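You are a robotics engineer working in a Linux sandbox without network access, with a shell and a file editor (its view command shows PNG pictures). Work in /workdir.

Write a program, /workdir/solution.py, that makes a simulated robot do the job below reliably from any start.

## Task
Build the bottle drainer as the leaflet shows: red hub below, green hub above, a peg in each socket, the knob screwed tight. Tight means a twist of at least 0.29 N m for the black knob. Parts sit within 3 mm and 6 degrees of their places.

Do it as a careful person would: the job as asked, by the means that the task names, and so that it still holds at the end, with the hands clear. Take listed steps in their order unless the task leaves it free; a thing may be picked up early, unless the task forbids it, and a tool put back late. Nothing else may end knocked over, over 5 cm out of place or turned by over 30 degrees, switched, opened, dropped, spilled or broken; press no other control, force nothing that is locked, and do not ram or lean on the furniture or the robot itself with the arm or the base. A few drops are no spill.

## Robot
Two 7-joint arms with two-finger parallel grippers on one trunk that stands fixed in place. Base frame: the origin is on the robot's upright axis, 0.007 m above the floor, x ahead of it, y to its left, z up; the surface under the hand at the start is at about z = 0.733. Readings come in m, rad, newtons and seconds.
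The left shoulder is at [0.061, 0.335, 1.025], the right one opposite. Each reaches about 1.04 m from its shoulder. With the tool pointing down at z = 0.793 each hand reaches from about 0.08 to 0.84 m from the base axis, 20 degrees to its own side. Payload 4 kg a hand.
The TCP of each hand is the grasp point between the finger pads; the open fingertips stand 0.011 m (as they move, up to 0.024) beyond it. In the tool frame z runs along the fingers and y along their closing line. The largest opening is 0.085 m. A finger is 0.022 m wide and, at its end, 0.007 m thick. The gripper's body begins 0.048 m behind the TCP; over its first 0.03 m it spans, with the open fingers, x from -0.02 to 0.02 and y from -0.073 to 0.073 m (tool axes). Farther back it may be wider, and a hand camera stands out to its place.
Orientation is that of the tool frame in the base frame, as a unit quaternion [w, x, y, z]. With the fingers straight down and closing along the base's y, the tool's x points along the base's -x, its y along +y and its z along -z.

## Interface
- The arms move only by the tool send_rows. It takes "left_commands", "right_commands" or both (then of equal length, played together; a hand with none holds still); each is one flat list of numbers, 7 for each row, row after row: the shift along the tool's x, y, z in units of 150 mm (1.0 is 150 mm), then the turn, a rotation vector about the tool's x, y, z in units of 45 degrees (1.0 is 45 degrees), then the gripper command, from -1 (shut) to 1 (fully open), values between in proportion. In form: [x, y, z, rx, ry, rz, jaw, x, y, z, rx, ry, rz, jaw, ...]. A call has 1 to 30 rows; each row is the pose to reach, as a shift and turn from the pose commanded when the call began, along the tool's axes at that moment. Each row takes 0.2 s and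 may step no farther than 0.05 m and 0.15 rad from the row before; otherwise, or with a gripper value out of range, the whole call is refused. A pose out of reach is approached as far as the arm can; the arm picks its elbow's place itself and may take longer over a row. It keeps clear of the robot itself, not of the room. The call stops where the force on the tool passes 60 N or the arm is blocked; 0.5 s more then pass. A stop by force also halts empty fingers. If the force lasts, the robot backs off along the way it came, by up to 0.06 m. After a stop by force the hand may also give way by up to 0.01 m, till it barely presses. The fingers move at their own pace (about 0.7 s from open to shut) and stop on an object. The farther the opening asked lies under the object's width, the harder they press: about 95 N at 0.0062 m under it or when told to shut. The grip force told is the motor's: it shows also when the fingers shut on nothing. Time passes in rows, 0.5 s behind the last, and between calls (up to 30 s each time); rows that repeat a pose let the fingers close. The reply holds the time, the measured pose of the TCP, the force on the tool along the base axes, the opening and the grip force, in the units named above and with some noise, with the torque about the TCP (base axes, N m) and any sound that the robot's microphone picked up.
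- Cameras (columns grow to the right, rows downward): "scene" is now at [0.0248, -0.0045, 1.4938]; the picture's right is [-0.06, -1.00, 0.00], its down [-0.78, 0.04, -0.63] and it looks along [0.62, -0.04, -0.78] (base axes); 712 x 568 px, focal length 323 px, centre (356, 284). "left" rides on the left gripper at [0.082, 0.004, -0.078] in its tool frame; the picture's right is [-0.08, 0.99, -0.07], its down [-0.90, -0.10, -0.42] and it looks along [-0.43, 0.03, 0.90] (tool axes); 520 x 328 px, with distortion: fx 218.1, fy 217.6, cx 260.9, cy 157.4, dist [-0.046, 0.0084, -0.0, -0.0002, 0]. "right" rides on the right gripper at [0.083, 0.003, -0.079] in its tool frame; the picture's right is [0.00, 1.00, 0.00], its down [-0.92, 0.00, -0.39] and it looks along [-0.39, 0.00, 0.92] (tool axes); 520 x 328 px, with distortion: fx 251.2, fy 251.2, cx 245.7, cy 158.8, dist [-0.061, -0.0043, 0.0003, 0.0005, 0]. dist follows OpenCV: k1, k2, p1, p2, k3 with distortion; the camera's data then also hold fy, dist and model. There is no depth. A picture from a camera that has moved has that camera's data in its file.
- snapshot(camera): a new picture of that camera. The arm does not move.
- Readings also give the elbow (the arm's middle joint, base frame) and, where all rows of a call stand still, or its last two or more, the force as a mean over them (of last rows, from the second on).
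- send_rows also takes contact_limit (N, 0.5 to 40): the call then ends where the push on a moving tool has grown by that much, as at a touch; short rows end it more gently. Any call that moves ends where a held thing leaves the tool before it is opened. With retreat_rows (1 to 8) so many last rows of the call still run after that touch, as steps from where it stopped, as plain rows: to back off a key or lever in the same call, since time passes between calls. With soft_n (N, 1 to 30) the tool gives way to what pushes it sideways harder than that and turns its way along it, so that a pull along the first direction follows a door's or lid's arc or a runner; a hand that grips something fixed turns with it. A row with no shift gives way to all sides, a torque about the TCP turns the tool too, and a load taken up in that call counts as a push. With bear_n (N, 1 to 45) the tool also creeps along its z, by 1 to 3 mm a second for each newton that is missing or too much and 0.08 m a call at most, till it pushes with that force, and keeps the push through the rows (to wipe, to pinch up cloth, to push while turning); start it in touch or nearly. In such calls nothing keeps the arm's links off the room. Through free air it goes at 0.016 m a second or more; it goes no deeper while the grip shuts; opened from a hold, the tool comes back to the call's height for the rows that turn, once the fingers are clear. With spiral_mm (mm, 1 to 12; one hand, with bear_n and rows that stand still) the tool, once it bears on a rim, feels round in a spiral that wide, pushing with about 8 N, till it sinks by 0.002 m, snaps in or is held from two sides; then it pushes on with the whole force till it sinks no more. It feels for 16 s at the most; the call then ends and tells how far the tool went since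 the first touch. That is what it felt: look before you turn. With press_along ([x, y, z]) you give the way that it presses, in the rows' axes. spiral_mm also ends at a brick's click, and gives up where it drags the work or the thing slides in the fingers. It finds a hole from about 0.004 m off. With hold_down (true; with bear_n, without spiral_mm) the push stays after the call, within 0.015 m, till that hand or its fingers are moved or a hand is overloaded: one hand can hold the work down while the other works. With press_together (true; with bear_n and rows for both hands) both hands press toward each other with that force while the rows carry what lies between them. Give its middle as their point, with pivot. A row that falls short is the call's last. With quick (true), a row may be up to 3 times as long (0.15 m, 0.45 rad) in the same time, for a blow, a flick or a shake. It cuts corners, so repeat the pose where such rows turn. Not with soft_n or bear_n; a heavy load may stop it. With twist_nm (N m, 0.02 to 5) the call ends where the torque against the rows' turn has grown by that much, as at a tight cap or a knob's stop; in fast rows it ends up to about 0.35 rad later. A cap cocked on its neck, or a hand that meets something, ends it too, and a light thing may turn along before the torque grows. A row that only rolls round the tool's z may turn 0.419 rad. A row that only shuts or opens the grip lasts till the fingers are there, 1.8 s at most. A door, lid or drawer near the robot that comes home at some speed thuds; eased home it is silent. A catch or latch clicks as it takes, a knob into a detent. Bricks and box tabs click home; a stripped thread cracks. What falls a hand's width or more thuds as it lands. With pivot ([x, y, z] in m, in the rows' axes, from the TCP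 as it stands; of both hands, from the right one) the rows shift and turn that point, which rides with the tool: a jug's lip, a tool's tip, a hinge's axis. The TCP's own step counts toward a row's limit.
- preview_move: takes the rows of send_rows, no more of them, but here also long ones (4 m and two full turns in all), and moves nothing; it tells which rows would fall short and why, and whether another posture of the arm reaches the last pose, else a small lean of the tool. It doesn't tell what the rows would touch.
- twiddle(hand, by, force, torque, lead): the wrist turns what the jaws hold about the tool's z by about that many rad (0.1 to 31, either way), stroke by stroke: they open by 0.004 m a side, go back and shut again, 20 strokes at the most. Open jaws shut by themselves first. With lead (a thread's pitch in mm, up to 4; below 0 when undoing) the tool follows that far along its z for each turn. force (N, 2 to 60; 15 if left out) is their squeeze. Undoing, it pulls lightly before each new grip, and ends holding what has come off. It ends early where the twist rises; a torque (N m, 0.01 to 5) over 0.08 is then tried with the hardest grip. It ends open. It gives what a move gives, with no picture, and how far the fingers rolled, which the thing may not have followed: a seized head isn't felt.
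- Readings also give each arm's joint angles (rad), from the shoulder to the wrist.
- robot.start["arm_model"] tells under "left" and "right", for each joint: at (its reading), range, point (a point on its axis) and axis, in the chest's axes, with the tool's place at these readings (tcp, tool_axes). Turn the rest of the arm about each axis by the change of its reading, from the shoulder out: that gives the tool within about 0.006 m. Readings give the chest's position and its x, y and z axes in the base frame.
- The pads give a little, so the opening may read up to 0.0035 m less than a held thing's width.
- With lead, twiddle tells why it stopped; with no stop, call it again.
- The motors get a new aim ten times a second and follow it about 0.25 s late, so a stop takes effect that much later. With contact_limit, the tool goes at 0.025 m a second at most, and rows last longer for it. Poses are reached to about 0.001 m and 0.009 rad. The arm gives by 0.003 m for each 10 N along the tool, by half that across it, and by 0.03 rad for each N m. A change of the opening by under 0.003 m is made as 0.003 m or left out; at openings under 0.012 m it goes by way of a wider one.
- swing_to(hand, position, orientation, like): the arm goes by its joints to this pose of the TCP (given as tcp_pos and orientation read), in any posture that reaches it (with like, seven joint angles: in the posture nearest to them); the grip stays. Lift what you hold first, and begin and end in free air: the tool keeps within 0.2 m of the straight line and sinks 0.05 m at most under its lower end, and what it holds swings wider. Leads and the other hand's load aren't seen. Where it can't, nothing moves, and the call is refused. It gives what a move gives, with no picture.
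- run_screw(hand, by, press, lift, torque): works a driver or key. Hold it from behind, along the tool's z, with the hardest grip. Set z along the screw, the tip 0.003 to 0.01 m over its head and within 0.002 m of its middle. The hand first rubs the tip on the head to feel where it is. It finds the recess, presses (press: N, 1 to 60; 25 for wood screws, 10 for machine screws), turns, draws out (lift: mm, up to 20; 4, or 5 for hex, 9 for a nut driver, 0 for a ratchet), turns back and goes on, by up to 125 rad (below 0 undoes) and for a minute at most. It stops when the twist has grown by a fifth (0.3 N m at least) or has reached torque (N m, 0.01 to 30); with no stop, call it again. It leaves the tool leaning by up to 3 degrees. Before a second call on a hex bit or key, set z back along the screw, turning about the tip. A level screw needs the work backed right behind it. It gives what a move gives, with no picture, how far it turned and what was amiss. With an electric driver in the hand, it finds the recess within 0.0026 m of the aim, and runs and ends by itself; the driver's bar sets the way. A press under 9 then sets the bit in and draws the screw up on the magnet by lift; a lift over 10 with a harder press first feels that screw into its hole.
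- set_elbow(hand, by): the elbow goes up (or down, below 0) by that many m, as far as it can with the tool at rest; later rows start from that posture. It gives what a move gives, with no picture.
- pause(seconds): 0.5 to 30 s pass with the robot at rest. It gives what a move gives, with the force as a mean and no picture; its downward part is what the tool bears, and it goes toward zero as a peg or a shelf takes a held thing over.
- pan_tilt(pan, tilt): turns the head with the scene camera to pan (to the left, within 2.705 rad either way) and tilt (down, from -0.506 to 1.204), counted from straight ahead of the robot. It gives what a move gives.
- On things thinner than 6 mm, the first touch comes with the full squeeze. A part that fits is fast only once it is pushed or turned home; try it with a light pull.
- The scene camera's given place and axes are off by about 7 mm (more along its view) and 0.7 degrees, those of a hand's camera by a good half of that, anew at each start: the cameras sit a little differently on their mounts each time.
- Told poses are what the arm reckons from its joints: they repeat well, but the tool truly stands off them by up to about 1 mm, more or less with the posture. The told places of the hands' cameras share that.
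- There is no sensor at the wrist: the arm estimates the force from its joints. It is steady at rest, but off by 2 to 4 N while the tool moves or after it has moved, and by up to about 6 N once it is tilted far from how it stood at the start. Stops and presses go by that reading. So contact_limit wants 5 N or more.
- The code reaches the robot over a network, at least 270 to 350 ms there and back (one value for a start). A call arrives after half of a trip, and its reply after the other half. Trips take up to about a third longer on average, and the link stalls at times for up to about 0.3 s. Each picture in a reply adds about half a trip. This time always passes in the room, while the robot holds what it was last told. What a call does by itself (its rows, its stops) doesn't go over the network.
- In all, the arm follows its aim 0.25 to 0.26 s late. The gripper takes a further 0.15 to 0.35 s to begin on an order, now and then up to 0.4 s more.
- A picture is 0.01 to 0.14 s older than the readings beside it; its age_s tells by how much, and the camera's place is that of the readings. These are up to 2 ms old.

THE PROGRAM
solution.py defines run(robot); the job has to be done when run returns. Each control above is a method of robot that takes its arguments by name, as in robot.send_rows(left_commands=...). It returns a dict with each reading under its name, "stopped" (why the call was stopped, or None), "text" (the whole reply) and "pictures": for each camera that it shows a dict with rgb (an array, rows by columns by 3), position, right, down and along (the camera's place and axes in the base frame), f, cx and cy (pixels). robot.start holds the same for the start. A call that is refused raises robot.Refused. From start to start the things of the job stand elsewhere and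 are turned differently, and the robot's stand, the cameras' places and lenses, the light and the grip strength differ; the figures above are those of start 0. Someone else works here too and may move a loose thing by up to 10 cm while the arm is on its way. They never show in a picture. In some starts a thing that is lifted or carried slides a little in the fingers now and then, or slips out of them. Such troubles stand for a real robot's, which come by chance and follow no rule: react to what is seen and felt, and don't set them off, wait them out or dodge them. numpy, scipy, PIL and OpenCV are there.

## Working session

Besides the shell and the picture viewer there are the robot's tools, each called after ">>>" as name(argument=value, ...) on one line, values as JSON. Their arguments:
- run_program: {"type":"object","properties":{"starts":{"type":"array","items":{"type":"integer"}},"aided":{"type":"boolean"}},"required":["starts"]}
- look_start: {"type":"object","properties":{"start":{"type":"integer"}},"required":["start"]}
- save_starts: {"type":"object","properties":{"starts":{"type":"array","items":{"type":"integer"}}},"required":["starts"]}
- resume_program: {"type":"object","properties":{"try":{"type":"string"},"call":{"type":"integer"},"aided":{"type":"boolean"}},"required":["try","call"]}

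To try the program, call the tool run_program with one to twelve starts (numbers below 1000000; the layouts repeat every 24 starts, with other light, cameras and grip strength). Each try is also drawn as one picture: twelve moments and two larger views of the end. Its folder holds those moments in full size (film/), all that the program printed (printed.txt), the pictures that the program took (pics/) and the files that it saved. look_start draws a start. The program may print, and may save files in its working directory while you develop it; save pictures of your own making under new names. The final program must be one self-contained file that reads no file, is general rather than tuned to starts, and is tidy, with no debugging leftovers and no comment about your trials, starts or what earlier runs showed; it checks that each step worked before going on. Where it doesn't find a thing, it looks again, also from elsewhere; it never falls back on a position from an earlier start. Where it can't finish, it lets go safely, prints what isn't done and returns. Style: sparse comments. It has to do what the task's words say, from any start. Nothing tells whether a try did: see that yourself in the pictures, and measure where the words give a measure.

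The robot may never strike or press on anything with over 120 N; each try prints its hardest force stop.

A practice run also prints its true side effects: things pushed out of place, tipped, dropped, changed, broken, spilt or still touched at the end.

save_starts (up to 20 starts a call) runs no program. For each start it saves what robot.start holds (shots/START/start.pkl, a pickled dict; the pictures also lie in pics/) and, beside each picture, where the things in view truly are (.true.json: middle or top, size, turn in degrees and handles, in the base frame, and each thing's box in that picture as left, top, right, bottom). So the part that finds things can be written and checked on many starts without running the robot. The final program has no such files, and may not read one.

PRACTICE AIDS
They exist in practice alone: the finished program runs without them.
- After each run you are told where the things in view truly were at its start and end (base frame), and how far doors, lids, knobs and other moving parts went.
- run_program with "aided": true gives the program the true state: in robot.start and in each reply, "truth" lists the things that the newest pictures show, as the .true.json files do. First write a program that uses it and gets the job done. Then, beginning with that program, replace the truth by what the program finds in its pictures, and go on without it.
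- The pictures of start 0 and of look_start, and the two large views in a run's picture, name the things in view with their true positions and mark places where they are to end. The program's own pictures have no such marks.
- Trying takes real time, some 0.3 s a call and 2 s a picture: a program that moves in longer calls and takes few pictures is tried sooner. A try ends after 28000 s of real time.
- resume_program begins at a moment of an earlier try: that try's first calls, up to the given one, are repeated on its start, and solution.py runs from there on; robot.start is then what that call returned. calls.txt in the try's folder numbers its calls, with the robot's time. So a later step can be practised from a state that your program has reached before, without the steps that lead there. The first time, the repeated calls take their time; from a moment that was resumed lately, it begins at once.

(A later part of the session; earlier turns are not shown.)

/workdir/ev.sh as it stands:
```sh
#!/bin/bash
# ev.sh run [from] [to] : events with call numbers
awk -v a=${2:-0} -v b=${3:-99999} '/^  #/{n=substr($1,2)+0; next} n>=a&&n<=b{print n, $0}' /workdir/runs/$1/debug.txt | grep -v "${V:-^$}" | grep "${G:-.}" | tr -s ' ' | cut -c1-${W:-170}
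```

>>> run_program(starts=[114,116,117,118,119,120,121,122,123,124,125,126], aided=true)

```text
start 114: the program ran to its end; ended at 1007 s after 497 calls; force stops 0; side effects: none; picture: runs/020_start114/film.png
truly, at the start (base frame, m): drainer base middle [0.594, 0.02, 0.845], turned -151.0 degrees; white peg middle [0.545, 0.27, 0.809], turned -158.0 degrees; white peg middle [0.593, 0.285, 0.809], turned 3.0 degrees; white peg middle [0.642, 0.3, 0.809], turned -104.0 degrees; white peg middle [0.559, 0.224, 0.809], turned -169.0 degrees; white peg middle [0.607, 0.238, 0.809], turned -37.0 degrees; white peg middle [0.656, 0.253, 0.809], turned 165.0 degrees; red hub middle [0.338, 0.145, 0.781], turned 131.0 degrees; white peg middle [0.54, -0.145, 0.809], turned -115.0 degrees; white peg middle [0.589, -0.158, 0.809], turned 114.0 degrees; white peg middle [0.638, -0.172, 0.809], turned 56.0 degrees; white peg middle [0.527, -0.192, 0.809], turned -125.0 degrees; white peg middle [0.576, -0.205, 0.809], turned -93.0 degrees; white peg middle [0.625, -0.219, 0.809], turned -35.0 degrees; green hub middle [0.438, -0.277, 0.781], turned 20.0 degrees; black knob middle [0.375, -0.061, 0.755], turned -79.0 degrees
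truly, at the end (base frame, m): drainer base middle [0.594, 0.019, 0.845], turned -151.0 degrees; white peg middle [0.597, 0.09, 0.832], turned -140.0 degrees; white peg middle [0.564, 0.084, 0.918], turned -8.0 degrees; white peg middle [0.658, 0.053, 0.832], turned -53.0 degrees; white peg middle [0.532, -0.016, 0.832], turned 145.0 degrees; white peg middle [0.523, 0.025, 0.918], turned -73.0 degrees; white peg middle [0.636, 0.078, 0.918], turned 171.0 degrees; red hub middle [0.595, 0.019, 0.811], turned 29.0 degrees; white peg middle [0.656, -0.019, 0.832], turned 11.0 degrees; white peg middle [0.534, 0.056, 0.832], turned 114.0 degrees; white peg middle [0.553, -0.04, 0.918], turned -9.0 degrees; white peg middle [0.593, -0.053, 0.832], turned -156.0 degrees; white peg middle [0.666, 0.013, 0.918], turned -104.0 degrees; white peg middle [0.625, -0.046, 0.918], turned 25.0 degrees; green hub middle [0.594, 0.019, 0.898], turned 145.0 degrees; black knob middle [0.594, 0.019, 0.958], turned -74.0 degrees
The drainer is built and the knob is tight.
SNAG the red hub has slid in the fingers | MEASURED d [-6.5  0.1  7.7] r [-0.  -5.9 -0.1] | peg err [ 1
calls 498 real 1093 cpu 72

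start 116: the program ran to its end; ended at 1055 s after 512 calls; force stops 0; side effects: none; picture: runs/020_start116/film.png
truly, at the start (base frame, m): drainer base middle [0.599, 0.036, 0.851], turned -76.0 degrees; white peg middle [0.637, 0.241, 0.817], turned 47.0 degrees; white peg middle [0.685, 0.242, 0.817], turned 155.0 degrees; white peg middle [0.733, 0.242, 0.817], turned 151.0 degrees; white peg middle [0.637, 0.195, 0.817], turned 63.0 degrees; white peg middle [0.685, 0.196, 0.817], turned 89.0 degrees; white peg middle [0.734, 0.196, 0.817], turned 23.0 degrees; red hub middle [0.444, 0.286, 0.79], turned 119.0 degrees; white peg middle [0.624, -0.145, 0.817], turned 86.0 degrees; white peg middle [0.672, -0.139, 0.817], turned 94.0 degrees; white peg middle [0.72, -0.134, 0.817], turned 169.0 degrees; white peg middle [0.629, -0.191, 0.817], turned 171.0 degrees; white peg middle [0.677, -0.185, 0.817], turned -44.0 degrees; white peg middle [0.725, -0.18, 0.817], turned -126.0 degrees; green hub middle [0.447, -0.159, 0.79], turned 142.0 degrees; black knob middle [0.444, -0.027, 0.765], turned -52.0 degrees
truly, at the end (base frame, m): drainer base middle [0.599, 0.036, 0.851], turned -76.0 degrees; white peg middle [0.551, -0.011, 0.838], turned -5.0 degrees; white peg middle [0.665, 0.056, 0.92], turned -149.0 degrees; white peg middle [0.55, 0.083, 0.92], turned 121.0 degrees; white peg middle [0.583, 0.102, 0.838], turned 94.0 degrees; white peg middle [0.534, 0.017, 0.92], turned 59.0 degrees; white peg middle [0.616, 0.102, 0.92], turned 4.0 degrees; red hub middle [0.6, 0.036, 0.819], turned 44.0 degrees; white peg middle [0.665, 0.018, 0.838], turned -153.0 degrees; white peg middle [0.617, -0.03, 0.838], turned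 89.0 degrees; white peg middle [0.584, -0.03, 0.92], turned 175.0 degrees; white peg middle [0.649, 0.084, 0.838], turned -151.0 degrees; white peg middle [0.534, 0.055, 0.838], turned -31.0 degrees; white peg middle [0.649, -0.011, 0.92], turned -142.0 degrees; green hub middle [0.6, 0.036, 0.901], turned 166.0 degrees; black knob middle [0.599, 0.036, 0.958], turned -164.0 degrees
The drainer is built and the knob is tight.

calls 513 real 1191 cpu 85

start 117: the program ran to its end; ended at 1024 s after 507 calls; force stops 0; side effects: none; picture: runs/020_start117/film.png
truly, at the start (base frame, m): drainer base middle [0.49, 0.142, 0.844], turned 113.0 degrees; white peg middle [0.627, 0.368, 0.811], turned -80.0 degrees; white peg middle [0.674, 0.368, 0.811], turned 11.0 degrees; white peg middle [0.722, 0.368, 0.811], turned 100.0 degrees; white peg middle [0.627, 0.322, 0.811], turned 79.0 degrees; white peg middle [0.674, 0.322, 0.811], turned -10.0 degrees; white peg middle [0.722, 0.322, 0.811], turned 96.0 degrees; red hub middle [0.484, -0.079, 0.784], turned 80.0 degrees; white peg middle [0.575, -0.003, 0.811], turned -76.0 degrees; white peg middle [0.623, -0.007, 0.811], turned 129.0 degrees; white peg middle [0.67, -0.01, 0.811], turned -138.0 degrees; white peg middle [0.572, -0.049, 0.811], turned 148.0 degrees; white peg middle [0.62, -0.052, 0.811], turned -88.0 degrees; white peg middle [0.667, -0.055, 0.811], turned -142.0 degrees; green hub middle [0.461, 0.329, 0.784], turned 136.0 degrees; black knob middle [0.726, 0.083, 0.76], turned 4.0 degrees
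truly, at the end (base frame, m): drainer base middle [0.491, 0.142, 0.844], turned 113.0 degrees; white peg middle [0.423, 0.148, 0.832], turned 111.0 degrees; white peg middle [0.529, 0.196, 0.832], turned -12.0 degrees; white peg middle [0.429, 0.116, 0.912], turned 139.0 degrees; white peg middle [0.557, 0.135, 0.832], turned -48.0 degrees; white peg middle [0.451, 0.087, 0.832], turned 118.0 degrees; white peg middle [0.544, 0.101, 0.912], turned 27.0 degrees; red hub middle [0.49, 0.142, 0.813], turned 114.0 degrees; white peg middle [0.518, 0.081, 0.832], turned -23.0 degrees; white peg middle [0.499, 0.208, 0.913], turned 170.0 degrees; white peg middle [0.482, 0.075, 0.912], turned -161.0 degrees; white peg middle [0.463, 0.203, 0.832], turned -130.0 degrees; white peg middle [0.553, 0.168, 0.912], turned -93.0 degrees; white peg middle [0.437, 0.182, 0.912], turned -119.0 degrees; green hub middle [0.491, 0.142, 0.894], turned 113.0 degrees; black knob middle [0.491, 0.142, 0.95], turned -151.0 degrees
truly, parts that move: green mailer right front ear turns from 90 (shut) to 0 (open) degrees: -0 at the start, -0 to -0 on the way, -0 at the end
The drainer is built and the knob is tight.
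MEASURED d [ 4.9 -0.1 -3. ] r [ 0.2  3.2 -0.2] | peg err [-0 | MEASURED d [2.  0.6 2.3] r [-0.1  1.5  0. ] | peg err [-0.5  | BALKED knob base  h 3.2
calls 508 real 1199 cpu 75

start 118: the program ran to its end; ended at 946 s after 455 calls; force stops 0; side effects: none; picture: runs/020_start118/film.png
truly, at the start (base frame, m): drainer base middle [0.602, -0.064, 0.847], turned 85.0 degrees; white peg middle [0.668, 0.19, 0.814], turned 5.0 degrees; white peg middle [0.715, 0.183, 0.814], turned 119.0 degrees; white peg middle [0.762, 0.176, 0.814], turned -146.0 degrees; white peg middle [0.661, 0.144, 0.814], turned 119.0 degrees; white peg middle [0.708, 0.138, 0.814], turned 168.0 degrees; white peg middle [0.755, 0.131, 0.814], turned 114.0 degrees; red hub middle [0.595, -0.437, 0.787], turned 180.0 degrees; white peg middle [0.614, -0.295, 0.814], turned -144.0 degrees; white peg middle [0.66, -0.281, 0.814], turned -101.0 degrees; white peg middle [0.705, -0.266, 0.814], turned -121.0 degrees; white peg middle [0.628, -0.339, 0.814], turned 107.0 degrees; white peg middle [0.674, -0.324, 0.814], turned 172.0 degrees; white peg middle [0.719, -0.31, 0.814], turned -170.0 degrees; green hub middle [0.542, 0.254, 0.787], turned 114.0 degrees; black knob middle [0.504, -0.263, 0.763], turned -73.0 degrees
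truly, at the end (base frame, m): drainer base middle [0.621, -0.061, 0.847], turned 77.0 degrees; white peg middle [0.686, -0.041, 0.835], turned 32.0 degrees; white peg middle [0.637, 0.005, 0.835], turned 141.0 degrees; white peg middle [0.67, -0.013, 0.916], turned -151.0 degrees; white peg middle [0.671, -0.106, 0.835], turned 95.0 degrees; white peg middle [0.557, -0.08, 0.835], turned 115.0 degrees; white peg middle [0.574, -0.108, 0.916], turned 87.0 degrees; red hub middle [0.622, -0.06, 0.816], turned -163.0 degrees; white peg middle [0.572, -0.014, 0.835], turned -125.0 degrees; white peg middle [0.557, -0.043, 0.916], turned -31.0 degrees; white peg middle [0.639, -0.126, 0.916], turned -118.0 degrees; white peg middle [0.607, -0.126, 0.835], turned 119.0 degrees; white peg middle [0.687, -0.078, 0.916], turned 180.0 degrees; white peg middle [0.605, 0.005, 0.916], turned -157.0 degrees; green hub middle [0.622, -0.061, 0.897], turned 15.0 degrees; black knob middle [0.621, -0.061, 0.954], turned 145.0 degrees
truly, parts that move: green mailer right inner wall turns from 90 (shut) to 0 (open) degrees: 0 at the start, 0 to 0 on the way, 0 at the end
The drainer is built and the knob is tight.
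MOVED drainer base [0.607, -0.063, 0.847] [0.621, -0.061, 0. | MOVED red hub [0.607, -0.063, 0.816] [0.622, -0.06, 0.816] - | MOVED green hub [0.607, -0.063, 0.897] [0.622, -0.061, 0.897
calls 456 real 1009 cpu 86

start 119: the program ran to its end; ended at 941 s after 455 calls; force stops 0; side effects: none; picture: runs/020_start119/film.png
truly, at the start (base frame, m): drainer base middle [0.501, -0.019, 0.835], turned 71.0 degrees; white peg middle [0.692, 0.224, 0.802], turned -4.0 degrees; white peg middle [0.734, 0.2, 0.802], turned -42.0 degrees; white peg middle [0.775, 0.177, 0.802], turned -141.0 degrees; white peg middle [0.67, 0.184, 0.802], turned 41.0 degrees; white peg middle [0.711, 0.161, 0.802], turned 109.0 degrees; white peg middle [0.752, 0.137, 0.802], turned -88.0 degrees; red hub middle [0.425, -0.265, 0.775], turned 137.0 degrees; white peg middle [0.592, -0.238, 0.802], turned -57.0 degrees; white peg middle [0.638, -0.228, 0.802], turned -49.0 degrees; white peg middle [0.684, -0.218, 0.802], turned -74.0 degrees; white peg middle [0.601, -0.282, 0.802], turned 78.0 degrees; white peg middle [0.648, -0.272, 0.802], turned -81.0 degrees; white peg middle [0.694, -0.262, 0.802], turned -176.0 degrees; green hub middle [0.534, 0.191, 0.775], turned -122.0 degrees; black knob middle [0.696, -0.354, 0.751], turned 117.0 degrees
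truly, at the end (base frame, m): drainer base middle [0.5, -0.02, 0.835], turned 73.0 degrees; white peg middle [0.566, -0.008, 0.822], turned 25.0 degrees; white peg middle [0.523, 0.043, 0.822], turned -12.0 degrees; white peg middle [0.437, 0.001, 0.903], turned -3.0 degrees; white peg middle [0.434, -0.031, 0.822], turned -54.0 degrees; white peg middle [0.458, 0.032, 0.822], turned 31.0 degrees; white peg middle [0.564, -0.04, 0.903], turned -82.0 degrees; red hub middle [0.5, -0.02, 0.803], turned -50.0 degrees; white peg middle [0.543, -0.071, 0.822], turned -57.0 degrees; white peg middle [0.55, 0.026, 0.903], turned 0.0 degrees; white peg middle [0.451, -0.064, 0.903], turned -95.0 degrees; white peg middle [0.477, -0.082, 0.822], turned 112.0 degrees; white peg middle [0.486, 0.046, 0.903], turned -63.0 degrees; white peg middle [0.514, -0.084, 0.903], turned -154.0 degrees; green hub middle [0.5, -0.019, 0.884], turned -108.0 degrees; black knob middle [0.5, -0.02, 0.94], turned 101.0 degrees
truly, parts that move: green mailer right front ear turns from 90 (shut) to 0 (open) degrees: -0 at the start, -0 to -0 on the way, -0 at the end; green mailer front wall turns from 90 (shut) to 0 (open) degrees: 0 at the start, 0 to 0 on the way, 0 at the end
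The drainer is built and the knob is tight.
MEASURED d [-0.1 -0.6 -0.6] r [-0.1 -0.3 -0.1] | peg err [0.
calls 456 real 999 cpu 87

start 120: the program ran to its end; ended at 1096 s after 522 calls; force stops 0; side effects: none; picture: runs/020_start120/film.png
truly, at the start (base frame, m): drainer base middle [0.585, -0.01, 0.84], turned -24.0 degrees; white peg middle [0.623, 0.249, 0.805], turned -14.0 degrees; white peg middle [0.667, 0.224, 0.805], turned -27.0 degrees; white peg middle [0.711, 0.198, 0.805], turned -54.0 degrees; white peg middle [0.599, 0.207, 0.805], turned -73.0 degrees; white peg middle [0.643, 0.181, 0.805], turned 96.0 degrees; white peg middle [0.687, 0.156, 0.805], turned 144.0 degrees; red hub middle [0.512, 0.261, 0.776], turned 116.0 degrees; white peg middle [0.656, -0.185, 0.805], turned 107.0 degrees; white peg middle [0.699, -0.213, 0.805], turned 166.0 degrees; white peg middle [0.741, -0.24, 0.805], turned 108.0 degrees; white peg middle [0.63, -0.226, 0.805], turned 69.0 degrees; white peg middle [0.672, -0.254, 0.805], turned -112.0 degrees; white peg middle [0.715, -0.281, 0.805], turned -170.0 degrees; green hub middle [0.413, -0.284, 0.776], turned -129.0 degrees; black knob middle [0.68, -0.413, 0.75], turned 158.0 degrees
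truly, at the end (base frame, m): drainer base middle [0.51, 0.026, 0.84], turned -27.0 degrees; white peg middle [0.449, -0.011, 0.827], turned -60.0 degrees; white peg middle [0.509, 0.097, 0.827], turned -20.0 degrees; white peg middle [0.438, 0.022, 0.913], turned -113.0 degrees; white peg middle [0.572, 0.062, 0.827], turned -51.0 degrees; white peg middle [0.477, -0.038, 0.913], turned 48.0 degrees; white peg middle [0.471, 0.086, 0.913], turned 131.0 degrees; red hub middle [0.51, 0.025, 0.807], turned 151.0 degrees; white peg middle [0.573, -0.01, 0.827], turned 166.0 degrees; white peg middle [0.511, -0.046, 0.827], turned 172.0 degrees; white peg middle [0.542, 0.089, 0.913], turned 87.0 degrees; white peg middle [0.448, 0.061, 0.827], turned 108.0 degrees; white peg middle [0.581, 0.029, 0.913], turned -90.0 degrees; white peg middle [0.549, -0.034, 0.913], turned -144.0 degrees; green hub middle [0.51, 0.026, 0.893], turned -87.0 degrees; black knob middle [0.51, 0.026, 0.953], turned -119.0 degrees
The drainer is built and the knob is tight.
MOVED drainer base [0.585, -0.01, 0.84] [0.51, 0.026, 0.84]  | SNAG the base isn't where it should be | MEASURED d [-5.2  0.5  1.4] r [-0.1 -2.9  0.2] | peg err [-0 | BALKED knob base  h 2.7
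calls 523 real 1173 cpu 82

start 121: the program ran to its end; ended at 2512 s after 1106 calls; force stops 0; side effects: none; picture: runs/020_start121/film.png
truly, at the start (base frame, m): drainer base middle [0.681, -0.007, 0.839], turned -45.0 degrees; white peg middle [0.566, 0.249, 0.804], turned 18.0 degrees; white peg middle [0.617, 0.245, 0.804], turned -72.0 degrees; white peg middle [0.668, 0.242, 0.804], turned -10.0 degrees; white peg middle [0.563, 0.2, 0.804], turned 89.0 degrees; white peg middle [0.614, 0.197, 0.804], turned 154.0 degrees; white peg middle [0.665, 0.194, 0.804], turned 93.0 degrees; red hub middle [0.459, 0.239, 0.775], turned -115.0 degrees; white peg middle [0.597, -0.221, 0.804], turned -53.0 degrees; white peg middle [0.648, -0.219, 0.804], turned -14.0 degrees; white peg middle [0.698, -0.216, 0.804], turned 75.0 degrees; white peg middle [0.599, -0.27, 0.804], turned -80.0 degrees; white peg middle [0.65, -0.268, 0.804], turned 22.0 degrees; white peg middle [0.701, -0.265, 0.804], turned -92.0 degrees; green hub middle [0.456, -0.083, 0.775], turned 173.0 degrees; black knob middle [0.602, -0.343, 0.749], turned -84.0 degrees
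truly, at the end (base frame, m): drainer base middle [0.715, -0.009, 0.839], turned -66.0 degrees; white peg middle [0.78, 0.02, 0.912], turned -114.0 degrees; white peg middle [0.722, 0.062, 0.912], turned -54.0 degrees; white peg middle [0.76, 0.047, 0.826], turned 67.0 degrees; white peg middle [0.773, -0.051, 0.912], turned 102.0 degrees; white peg middle [0.649, -0.038, 0.912], turned 9.0 degrees; red hub middle [0.715, -0.009, 0.806], turned 112.0 degrees; white peg middle [0.689, 0.057, 0.826], turned -4.0 degrees; white peg middle [0.657, 0.033, 0.912], turned 80.0 degrees; white peg middle [0.742, -0.076, 0.826], turned -111.0 degrees; white peg middle [0.671, -0.066, 0.826], turned -47.0 degrees; white peg middle [0.707, -0.081, 0.912], turned -54.0 degrees; green hub middle [0.715, -0.009, 0.892], turned 174.0 degrees; black knob middle [0.715, -0.009, 0.953], turned -9.0 degrees; green mailer right front ear middle [0.48, 0.707, 0.734], turned to -0.0 degrees (shut 90.0, open 0.0); green mailer front wall middle [0.485, 0.836, 0.734], turned to 0.0 degrees (shut 90.0, open 0.0)
truly, parts that move: green mailer right front ear turns from 90 (shut) to 0 (open) degrees: -0 at the start, -0 to -0 on the way, -0 at the end; green mailer front wall turns from 90 (shut) to 0 (open) degrees: 0 at the start, 0 to 0 on the way, 0 at the end
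Giving up: the knob isn't to be found.
Not in place: knob.
SNAG the knob isn't where it should be | MOVED drainer base [0.681, -0.007, 0.839] [0.715, -0.009, 0. | MOVED red hub [0.682, -0.007, 0.806] [0.715, -0.009, 0.806]  | MOVED green hub [0.682, -0.007, 0.892] [0.715, -0.009, 0.892 | SNAG the knob isn't to be found | SNAG the knob isn't to be found | SNAG the knob isn't to be found | SNAG the knob isn't to be found
calls 1107 real 2760 cpu 484

start 122: the program ran to its end; ended at 1129 s after 513 calls; force stops 0; side effects: none; picture: runs/020_start122/film.png
truly, at the start (base frame, m): drainer base middle [0.587, -0.029, 0.83], turned 71.0 degrees; white peg middle [0.551, 0.216, 0.797], turned 86.0 degrees; white peg middle [0.598, 0.219, 0.797], turned 110.0 degrees; white peg middle [0.645, 0.222, 0.797], turned 163.0 degrees; white peg middle [0.554, 0.171, 0.797], turned -139.0 degrees; white peg middle [0.601, 0.174, 0.797], turned -144.0 degrees; white peg middle [0.648, 0.177, 0.797], turned 113.0 degrees; red hub middle [0.368, -0.067, 0.771], turned 15.0 degrees; white peg middle [0.523, -0.202, 0.797], turned -154.0 degrees; white peg middle [0.569, -0.208, 0.797], turned 167.0 degrees; white peg middle [0.616, -0.213, 0.797], turned -6.0 degrees; white peg middle [0.517, -0.247, 0.797], turned 72.0 degrees; white peg middle [0.564, -0.252, 0.797], turned 40.0 degrees; white peg middle [0.611, -0.258, 0.797], turned -147.0 degrees; green hub middle [0.396, 0.241, 0.771], turned 79.0 degrees; black knob middle [0.545, -0.328, 0.747], turned 55.0 degrees
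truly, at the end (base frame, m): drainer base middle [0.584, -0.031, 0.83], turned 70.0 degrees; white peg middle [0.65, -0.022, 0.818], turned 90.0 degrees; white peg middle [0.519, -0.04, 0.818], turned 64.0 degrees; white peg middle [0.609, 0.031, 0.818], turned 150.0 degrees; white peg middle [0.625, -0.083, 0.818], turned -168.0 degrees; white peg middle [0.645, -0.057, 0.898], turned -161.0 degrees; white peg middle [0.637, 0.009, 0.898], turned 119.0 degrees; red hub middle [0.584, -0.031, 0.799], turned 68.0 degrees; white peg middle [0.576, 0.035, 0.898], turned -165.0 degrees; white peg middle [0.531, -0.071, 0.898], turned 175.0 degrees; white peg middle [0.559, -0.092, 0.818], turned -14.0 degrees; white peg middle [0.523, -0.005, 0.898], turned 75.0 degrees; white peg middle [0.592, -0.097, 0.898], turned 55.0 degrees; white peg middle [0.543, 0.021, 0.818], turned -134.0 degrees; green hub middle [0.584, -0.031, 0.879], turned 67.0 degrees; black knob middle [0.584, -0.031, 0.935], turned -28.0 degrees
truly, parts that move: green mailer right front ear turns from 90 (shut) to 0 (open) degrees: -0 at the start, -0 to -0 on the way, -0 at the end
The drainer is built and the knob is tight.
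BALKED knob base  h 1.6 | MOVED red hub [0.588, -0.029, 0.799] [0.584, -0.031, 0.799]  | MOVED green hub [0.588, -0.028, 0.879] [0.584, -0.031, 0.879
calls 514 real 1269 cpu 82

start 123: the program ran to its end; ended at 879 s after 446 calls; force stops 0; side effects: none; picture: runs/020_start123/film.png
truly, at the start (base frame, m): drainer base middle [0.659, -0.1, 0.846], turned -99.0 degrees; white peg middle [0.663, 0.197, 0.812], turned -135.0 degrees; white peg middle [0.704, 0.172, 0.812], turned -42.0 degrees; white peg middle [0.746, 0.147, 0.812], turned -121.0 degrees; white peg middle [0.639, 0.157, 0.812], turned -96.0 degrees; white peg middle [0.681, 0.132, 0.812], turned 13.0 degrees; white peg middle [0.722, 0.107, 0.812], turned 26.0 degrees; red hub middle [0.502, -0.329, 0.785], turned 25.0 degrees; white peg middle [0.646, -0.311, 0.812], turned 114.0 degrees; white peg middle [0.694, -0.314, 0.812], turned -171.0 degrees; white peg middle [0.742, -0.316, 0.812], turned 42.0 degrees; white peg middle [0.643, -0.357, 0.812], turned -159.0 degrees; white peg middle [0.691, -0.36, 0.812], turned 48.0 degrees; white peg middle [0.739, -0.363, 0.812], turned 93.0 degrees; green hub middle [0.491, 0.03, 0.785], turned -71.0 degrees; black knob middle [0.477, -0.453, 0.761], turned -102.0 degrees
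truly, at the end (base frame, m): drainer base middle [0.659, -0.1, 0.846], turned -99.0 degrees; white peg middle [0.723, -0.076, 0.833], turned -117.0 degrees; white peg middle [0.596, -0.124, 0.833], turned -95.0 degrees; white peg middle [0.702, -0.047, 0.915], turned -113.0 degrees; white peg middle [0.713, -0.143, 0.833], turned -103.0 degrees; white peg middle [0.671, -0.033, 0.833], turned 17.0 degrees; white peg middle [0.727, -0.11, 0.915], turned 34.0 degrees; red hub middle [0.66, -0.1, 0.814], turned 81.0 degrees; white peg middle [0.607, -0.057, 0.833], turned 156.0 degrees; white peg middle [0.685, -0.163, 0.915], turned -167.0 degrees; white peg middle [0.617, -0.153, 0.915], turned 67.0 degrees; white peg middle [0.649, -0.167, 0.833], turned -142.0 degrees; white peg middle [0.592, -0.09, 0.915], turned 7.0 degrees; white peg middle [0.634, -0.037, 0.915], turned 127.0 degrees; green hub middle [0.66, -0.1, 0.896], turned -38.0 degrees; black knob middle [0.659, -0.1, 0.954], turned 162.0 degrees
The drainer is built and the knob is tight.

calls 447 real 963 cpu 81

start 124: the program ran to its end; ended at 1001 s after 493 calls; force stops 0; side effects: none; picture: runs/020_start124/film.png
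truly, at the start (base frame, m): drainer base middle [0.544, 0.008, 0.849], turned 63.0 degrees; white peg middle [0.445, 0.251, 0.814], turned -127.0 degrees; white peg middle [0.495, 0.249, 0.814], turned 17.0 degrees; white peg middle [0.545, 0.248, 0.814], turned -149.0 degrees; white peg middle [0.443, 0.203, 0.814], turned 15.0 degrees; white peg middle [0.493, 0.201, 0.814], turned 174.0 degrees; white peg middle [0.543, 0.2, 0.814], turned 75.0 degrees; red hub middle [0.328, 0.085, 0.786], turned -22.0 degrees; white peg middle [0.559, -0.171, 0.814], turned 50.0 degrees; white peg middle [0.608, -0.165, 0.814], turned 144.0 degrees; white peg middle [0.658, -0.159, 0.814], turned -47.0 degrees; white peg middle [0.565, -0.219, 0.814], turned 68.0 degrees; white peg middle [0.614, -0.213, 0.814], turned 89.0 degrees; white peg middle [0.664, -0.207, 0.814], turned -75.0 degrees; green hub middle [0.419, -0.199, 0.786], turned -107.0 degrees; black knob middle [0.623, -0.371, 0.76], turned 175.0 degrees
truly, at the end (base frame, m): drainer base middle [0.546, 0.008, 0.849], turned 65.0 degrees; white peg middle [0.616, 0.014, 0.836], turned -94.0 degrees; white peg middle [0.476, 0.003, 0.836], turned -27.0 degrees; white peg middle [0.515, -0.056, 0.836], turned -131.0 degrees; white peg middle [0.577, 0.072, 0.836], turned 0.0 degrees; white peg middle [0.611, -0.021, 0.921], turned 171.0 degrees; white peg middle [0.506, 0.067, 0.836], turned 60.0 degrees; red hub middle [0.546, 0.008, 0.816], turned -56.0 degrees; white peg middle [0.586, -0.05, 0.836], turned 37.0 degrees; white peg middle [0.539, 0.078, 0.921], turned 160.0 degrees; white peg middle [0.553, -0.062, 0.921], turned -42.0 degrees; white peg middle [0.603, 0.049, 0.921], turned 97.0 degrees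; white peg middle [0.481, 0.037, 0.921], turned 114.0 degrees; white peg middle [0.489, -0.033, 0.921], turned 0.0 degrees; green hub middle [0.546, 0.008, 0.901], turned -114.0 degrees; black knob middle [0.546, 0.008, 0.961], turned -133.0 degrees
The drainer is built and the knob is tight.

calls 494 real 1151 cpu 84

start 125: the program ran to its end; ended at 1094 s after 560 calls; force stops 0; side effects: none; picture: runs/020_start125/film.png
truly, at the start (base frame, m): drainer base middle [0.417, 0.183, 0.834], turned 94.0 degrees; white peg middle [0.586, 0.407, 0.8], turned 101.0 degrees; white peg middle [0.632, 0.425, 0.8], turned 68.0 degrees; white peg middle [0.678, 0.442, 0.8], turned -154.0 degrees; white peg middle [0.603, 0.363, 0.8], turned 169.0 degrees; white peg middle [0.649, 0.381, 0.8], turned -56.0 degrees; white peg middle [0.694, 0.398, 0.8], turned 156.0 degrees; red hub middle [0.404, 0.463, 0.772], turned -75.0 degrees; white peg middle [0.569, -0.003, 0.8], turned -22.0 degrees; white peg middle [0.618, 0.0, 0.8], turned -91.0 degrees; white peg middle [0.667, 0.002, 0.8], turned -36.0 degrees; white peg middle [0.571, -0.049, 0.8], turned -102.0 degrees; white peg middle [0.62, -0.047, 0.8], turned -55.0 degrees; white peg middle [0.669, -0.045, 0.8], turned 131.0 degrees; green hub middle [0.597, -0.165, 0.772], turned 41.0 degrees; black knob middle [0.455, -0.155, 0.747], turned -150.0 degrees
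truly, at the end (base frame, m): drainer base middle [0.413, 0.181, 0.834], turned 100.0 degrees; white peg middle [0.478, 0.158, 0.821], turned 78.0 degrees; white peg middle [0.368, 0.234, 0.904], turned 49.0 degrees; white peg middle [0.436, 0.246, 0.904], turned -174.0 degrees; white peg middle [0.36, 0.138, 0.821], turned 121.0 degrees; white peg middle [0.466, 0.226, 0.821], turned -59.0 degrees; white peg middle [0.348, 0.206, 0.821], turned -109.0 degrees; red hub middle [0.413, 0.182, 0.801], turned -140.0 degrees; white peg middle [0.424, 0.114, 0.821], turned -54.0 degrees; white peg middle [0.345, 0.169, 0.904], turned -154.0 degrees; white peg middle [0.481, 0.194, 0.904], turned -32.0 degrees; white peg middle [0.401, 0.25, 0.821], turned -38.0 degrees; white peg middle [0.39, 0.116, 0.904], turned -46.0 degrees; white peg middle [0.457, 0.129, 0.904], turned 146.0 degrees; green hub middle [0.413, 0.181, 0.884], turned 100.0 degrees; black knob middle [0.413, 0.181, 0.943], turned -98.0 degrees
truly, parts that move: green mailer right inner wall turns from 90 (shut) to 0 (open) degrees: 0 at the start, 0 to 0 on the way, 0 at the end; green mailer right wall top turns from 90 (shut) to 0 (open) degrees: 0 at the start, 0 to 0 on the way, 0 at the end; green mailer right front ear turns from 90 (shut) to 0 (open) degrees: -0 at the start, -0 to -0 on the way, -0 at the end; green mailer right outer wall turns from 90 (shut) to 0 (open) degrees: 0 at the start, 0 to 0 on the way, 0 at the end
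The drainer is built and the knob is tight.
BALKED knob base  h 3.2 | MOVED red hub [0.417, 0.182, 0.802] [0.413, 0.182, 0.801] -1
calls 561 real 1303 cpu 83

start 126: the program ran to its end; ended at 984 s after 480 calls; force stops 0; side effects: none; picture: runs/020_start126/film.png
truly, at the start (base frame, m): drainer base middle [0.541, -0.138, 0.844], turned -90.0 degrees; white peg middle [0.645, 0.033, 0.81], turned 100.0 degrees; white peg middle [0.694, 0.028, 0.81], turned 178.0 degrees; white peg middle [0.743, 0.023, 0.81], turned -166.0 degrees; white peg middle [0.64, -0.014, 0.81], turned 85.0 degrees; white peg middle [0.689, -0.019, 0.81], turned -130.0 degrees; white peg middle [0.738, -0.024, 0.81], turned -159.0 degrees; red hub middle [0.448, -0.371, 0.782], turned -43.0 degrees; white peg middle [0.585, -0.356, 0.81], turned 55.0 degrees; white peg middle [0.633, -0.369, 0.81], turned 102.0 degrees; white peg middle [0.68, -0.381, 0.81], turned -134.0 degrees; white peg middle [0.573, -0.402, 0.81], turned -27.0 degrees; white peg middle [0.621, -0.414, 0.81], turned 78.0 degrees; white peg middle [0.668, -0.427, 0.81], turned -174.0 degrees; green hub middle [0.456, 0.036, 0.782], turned -125.0 degrees; black knob middle [0.374, -0.469, 0.757], turned 90.0 degrees
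truly, at the end (base frame, m): drainer base middle [0.549, -0.135, 0.844], turned -88.0 degrees; white peg middle [0.611, -0.167, 0.831], turned 88.0 degrees; white peg middle [0.491, -0.172, 0.831], turned 148.0 degrees; white peg middle [0.58, -0.072, 0.915], turned -158.0 degrees; white peg middle [0.608, -0.098, 0.831], turned 96.0 degrees; white peg middle [0.547, -0.066, 0.831], turned -130.0 degrees; white peg middle [0.619, -0.13, 0.915], turned 169.0 degrees; red hub middle [0.55, -0.135, 0.812], turned 152.0 degrees; white peg middle [0.552, -0.204, 0.831], turned 28.0 degrees; white peg middle [0.51, -0.077, 0.915], turned 109.0 degrees; white peg middle [0.519, -0.197, 0.915], turned -134.0 degrees; white peg middle [0.588, -0.192, 0.915], turned 8.0 degrees; white peg middle [0.48, -0.14, 0.915], turned 142.0 degrees; white peg middle [0.488, -0.103, 0.831], turned -126.0 degrees; green hub middle [0.549, -0.135, 0.895], turned -146.0 degrees; black knob middle [0.549, -0.135, 0.954], turned -98.0 degrees
The drainer is built and the knob is tight.
BALKED knob base  h 3.3 | MOVED drainer base [0.542, -0.138, 0.844] [0.549, -0.135, 0. | MOVED red hub [0.542, -0.138, 0.812] [0.55, -0.135, 0.812] 1 | MOVED green hub [0.542, -0.138, 0.895] [0.549, -0.135, 0.895
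calls 481 real 1133 cpu 78
```

```bash
cd /workdir && G="knob\|TURNED\|MOVED\|STUD\|SNAG" W=150 ./ev.sh 020_start121 | head -70
```

```text
34 SEARCH knob 0.68 knob err [-0.5 -0.6 -1.1] tilt 0.0/0 dyaw -0.6
34 SURVEY knob err [ 0. -0.4 -1. ] tilt 0.0/0 dyaw -0.1
332 GRASP knob right
333 TRACK knob True ag 0.80 vis 1.00 d [-0.2 0.2 -0. ] r [ 0. 0. -0.] | knob err [-0.1 -0.2 -1. ] tilt 0.0/0 dyaw -0.1
336 TRACK knob True ag 0.77 vis 2.00 d [ 0.7 -1.1 0. ] r [-0. -0. 0.2] | knob err [ 0.6 -1.3 -1. ] tilt 0.0/0 dyaw 0.1
339 HOLD phi 20 ag 0.52 vis 1.00 d [0. 0. 0.] r [0. 0. 0.] | knob err [ 0.1 -1.4 -1.3] tilt 0.3/0 dyaw 0.1
347 INSERTED knob base h -0.6
347 STUD d [-0.3 -0. -0.8] r [0. 0. 0.] h -0.6 base err [ 1.5 -0.4 -0.1] tilt 0.0/0 dyaw -1.5
348 TURNED 0.61 False h -0.8
355 TURNED 0.79 False h -0.0
362 TURNED 0.79 False h -0.3
369 TURNED 0.79 False h -0.3
376 TURNED 0.79 False h -0.5
383 TURNED 0.79 False h -0.7
390 TURNED 0.79 False h -0.8
397 TURNED 0.79 False h -0.6
404 TURNED 0.79 False h -0.8
411 TURNED 0.79 False h -1.4
418 TURNED 0.79 False h -1.1
425 TURNED 0.79 False h -1.7
432 TURNED 0.79 False h -1.1
439 TURNED 0.79 False h -1.9
446 TURNED 0.79 False h -2.0
453 TURNED 0.79 False h -1.6
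460 TURNED 0.79 False h -2.4
467 TURNED 0.79 False h -2.2
474 TURNED 0.79 False h -3.1
481 TURNED 0.87 False h -1.6
488 TURNED 0.70 False h -2.6
495 TURNED 0.87 False h -3.0
502 TURNED 0.79 False h -3.3
509 TURNED 0.70 False h -3.8
516 TURNED 0.87 False h -3.7
523 TURNED 0.70 False h -3.0
530 TURNED 0.87 False h -4.5
537 TURNED 0.79 False h -3.5
544 TURNED 0.79 False h -4.3
551 TURNED 0.79 False h -4.8
558 TURNED 0.79 False h -4.4
565 TURNED 0.79 False h -4.4
572 TURNED 0.79 False h -5.4
579 TURNED 0.79 False h -6.2
586 TURNED 0.79 False h -5.3
593 TURNED 0.79 False h -5.2
600 TURNED 0.79 False h -5.2
607 TURNED 0.79 False h -4.9
614 TURNED 0.79 False h -4.9
621 TURNED 0.79 False h -5.6
628 TURNED 0.79 False h -5.8
635 TURNED 0.79 False h -5.7
642 TURNED 0.87 False h -5.2
649 TURNED 0.79 False h -6.3
656 TURNED 0.79 False h -6.1
663 TURNED 0.79 False h -7.2
670 TURNED 0.79 False h -6.5
677 TURNED 0.79 False h -7.9
684 TURNED 0.87 False h -6.4
691 TURNED 0.79 False h -8.3
698 TURNED 0.79 False h -8.5
705 TURNED 0.79 False h -8.6
712 TURNED 0.77 True h -7.8
719 TURNED 0.77 True h -8.7
726 TURNED 0.68 True h -8.3
733 TURNED 0.33 True h -8.6
739 SNAG the knob has slipped from the fingers
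739 SNAG the knob isn't where it should be
743 MOVED drainer base [0.681, -0.007, 0.839] [0.715, -0.009, 0.839] -45.0 -66.0
743 MOVED red hub [0.682, -0.007, 0.806] [0.715, -0.009, 0.806] 133.0 112.0
743 MOVED green hub [0.682, -0.007, 0.892] [0.715, -0.009, 0.892] -167.0 174.0
744 SEARCH knob 0.49 knob err [-140.1 480.8 -204.8] tilt 0.0/0 dyaw 12.4
```

```bash
cd /workdir && for s in 118 126 125; do echo == $s; G="knob\|TURNED\|MOVED dr\|STUD\|SNAG" W=130 ./ev.sh 020_start$s | tail -22; done
```

```text
== 118
34 SEARCH knob 0.79 knob err [ 1.2 -0.3 -0.8] tilt 0.0/0 dyaw 1.2
34 SURVEY knob err [ 1.1 -0. -0.5] tilt 0.0/0 dyaw 0.5
340 GRASP knob right
341 TRACK knob True ag 0.75 vis 1.00 d [-0.5 0.5 -0. ] r [ 0. 0. -0.1] | knob err [ 0.6 0.5 -0.5] tilt 0.0/0 dyaw 0.4
344 TRACK knob True ag 0.69 vis 2.00 d [-0.3 -0.1 -0.1] r [ 0. -0. -0.1] | knob err [ 0.2 0.3 -0.7] tilt 0.0/0 dyaw 0.3
347 HOLD phi 10 ag 0.59 vis 1.00 d [0. 0. 0.] r [0. 0. 0.] | knob err [-0.2 0.7 -0. ] tilt 0.5/1 dyaw 0.3
355 INSERTED knob base h -1.7
355 STUD d [-0.1 0. -0.8] r [0. 0. 0.] h -1.7 base err [0.5 0.4 0.8] tilt 0.0/0 dyaw -0.5
356 TURNED 0.70 False h -1.6
363 TURNED 3.78 False h -0.6
370 TURNED 3.78 False h -1.0
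377 TURNED 3.78 False h -1.1
384 TURNED 3.78 False h -3.6
391 TURNED 3.78 False h -3.6
398 TURNED 3.78 False h -4.0
405 TURNED 3.78 False h -5.2
412 TURNED 1.62 False h -5.5
419 TURNED 1.62 False h -6.4
426 TURNED 1.62 False h -6.5
433 TURNED 0.36 True h -6.4
440 TURNED 0.11 True h -5.0
444 MOVED drainer base [0.607, -0.063, 0.847] [0.621, -0.061, 0.847] 86.0 77.0
== 126
335 HOLD phi 10 ag 0.56 vis 1.00 d [0. 0. 0.] r [0. 0. 0.] | knob err [ 0. -0.8 -1.5] tilt 0.1/0 dyaw 1.0
344 BALKED knob base h 3.3
345 STUD d [-0.2 -0. -1.4] r [0. 0. 0.] h 1.2 base err [ 4.3 -0.8 -0.4] tilt 0.0/0 dyaw -1.0
346 TURNED 3.40 False h 0.1
353 TURNED 3.78 False h -0.7
360 TURNED 3.78 False h -2.0
367 TURNED 3.78 False h -2.3
374 TURNED 3.78 False h -2.8
381 TURNED 3.78 False h -3.9
388 TURNED 3.78 False h -5.1
395 TURNED 1.62 False h -4.8
402 TURNED 1.62 False h -5.8
409 TURNED 1.62 False h -5.4
416 TURNED 1.62 False h -6.5
423 TURNED 1.62 False h -6.1
430 TURNED 1.62 False h -6.1
437 TURNED 1.62 False h -6.7
444 TURNED 1.62 False h -7.7
451 TURNED 1.62 False h -6.8
458 TURNED 0.97 True h -7.4
465 TURNED 0.16 True h -6.5
469 MOVED drainer base [0.542, -0.138, 0.844] [0.549, -0.135, 0.844] -90.0 -88.0
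== 125
412 BALKED knob base h 3.2
413 STUD d [ 0. -0. 0.1] r [0. 0. 0.] h 1.6 base err [-5.6 -0.1 -1.4] tilt 0.0/0 dyaw -0.3
414 TURNED 3.78 False h 0.5
421 TURNED 3.78 False h -1.2
428 TURNED 3.78 False h -1.0
435 TURNED 3.78 False h -2.2
442 TURNED 3.78 False h -2.8
449 TURNED 3.78 False h -3.2
456 TURNED 3.78 False h -4.3
463 TURNED 1.62 False h -8.3
470 TURNED 1.62 False h -8.2
477 TURNED 1.62 False h -7.5
484 TURNED 1.13 True h -8.8
491 TURNED 1.62 False h -7.7
498 TURNED 1.62 False h -8.3
505 TURNED 1.62 False h -8.4
512 TURNED 1.62 False h -8.2
519 TURNED 1.62 False h -9.0
526 TURNED 1.62 False h -8.6
533 TURNED 1.62 False h -11.3
540 TURNED 0.29 True h -15.0
547 TURNED 0.02 True h -6.8
```

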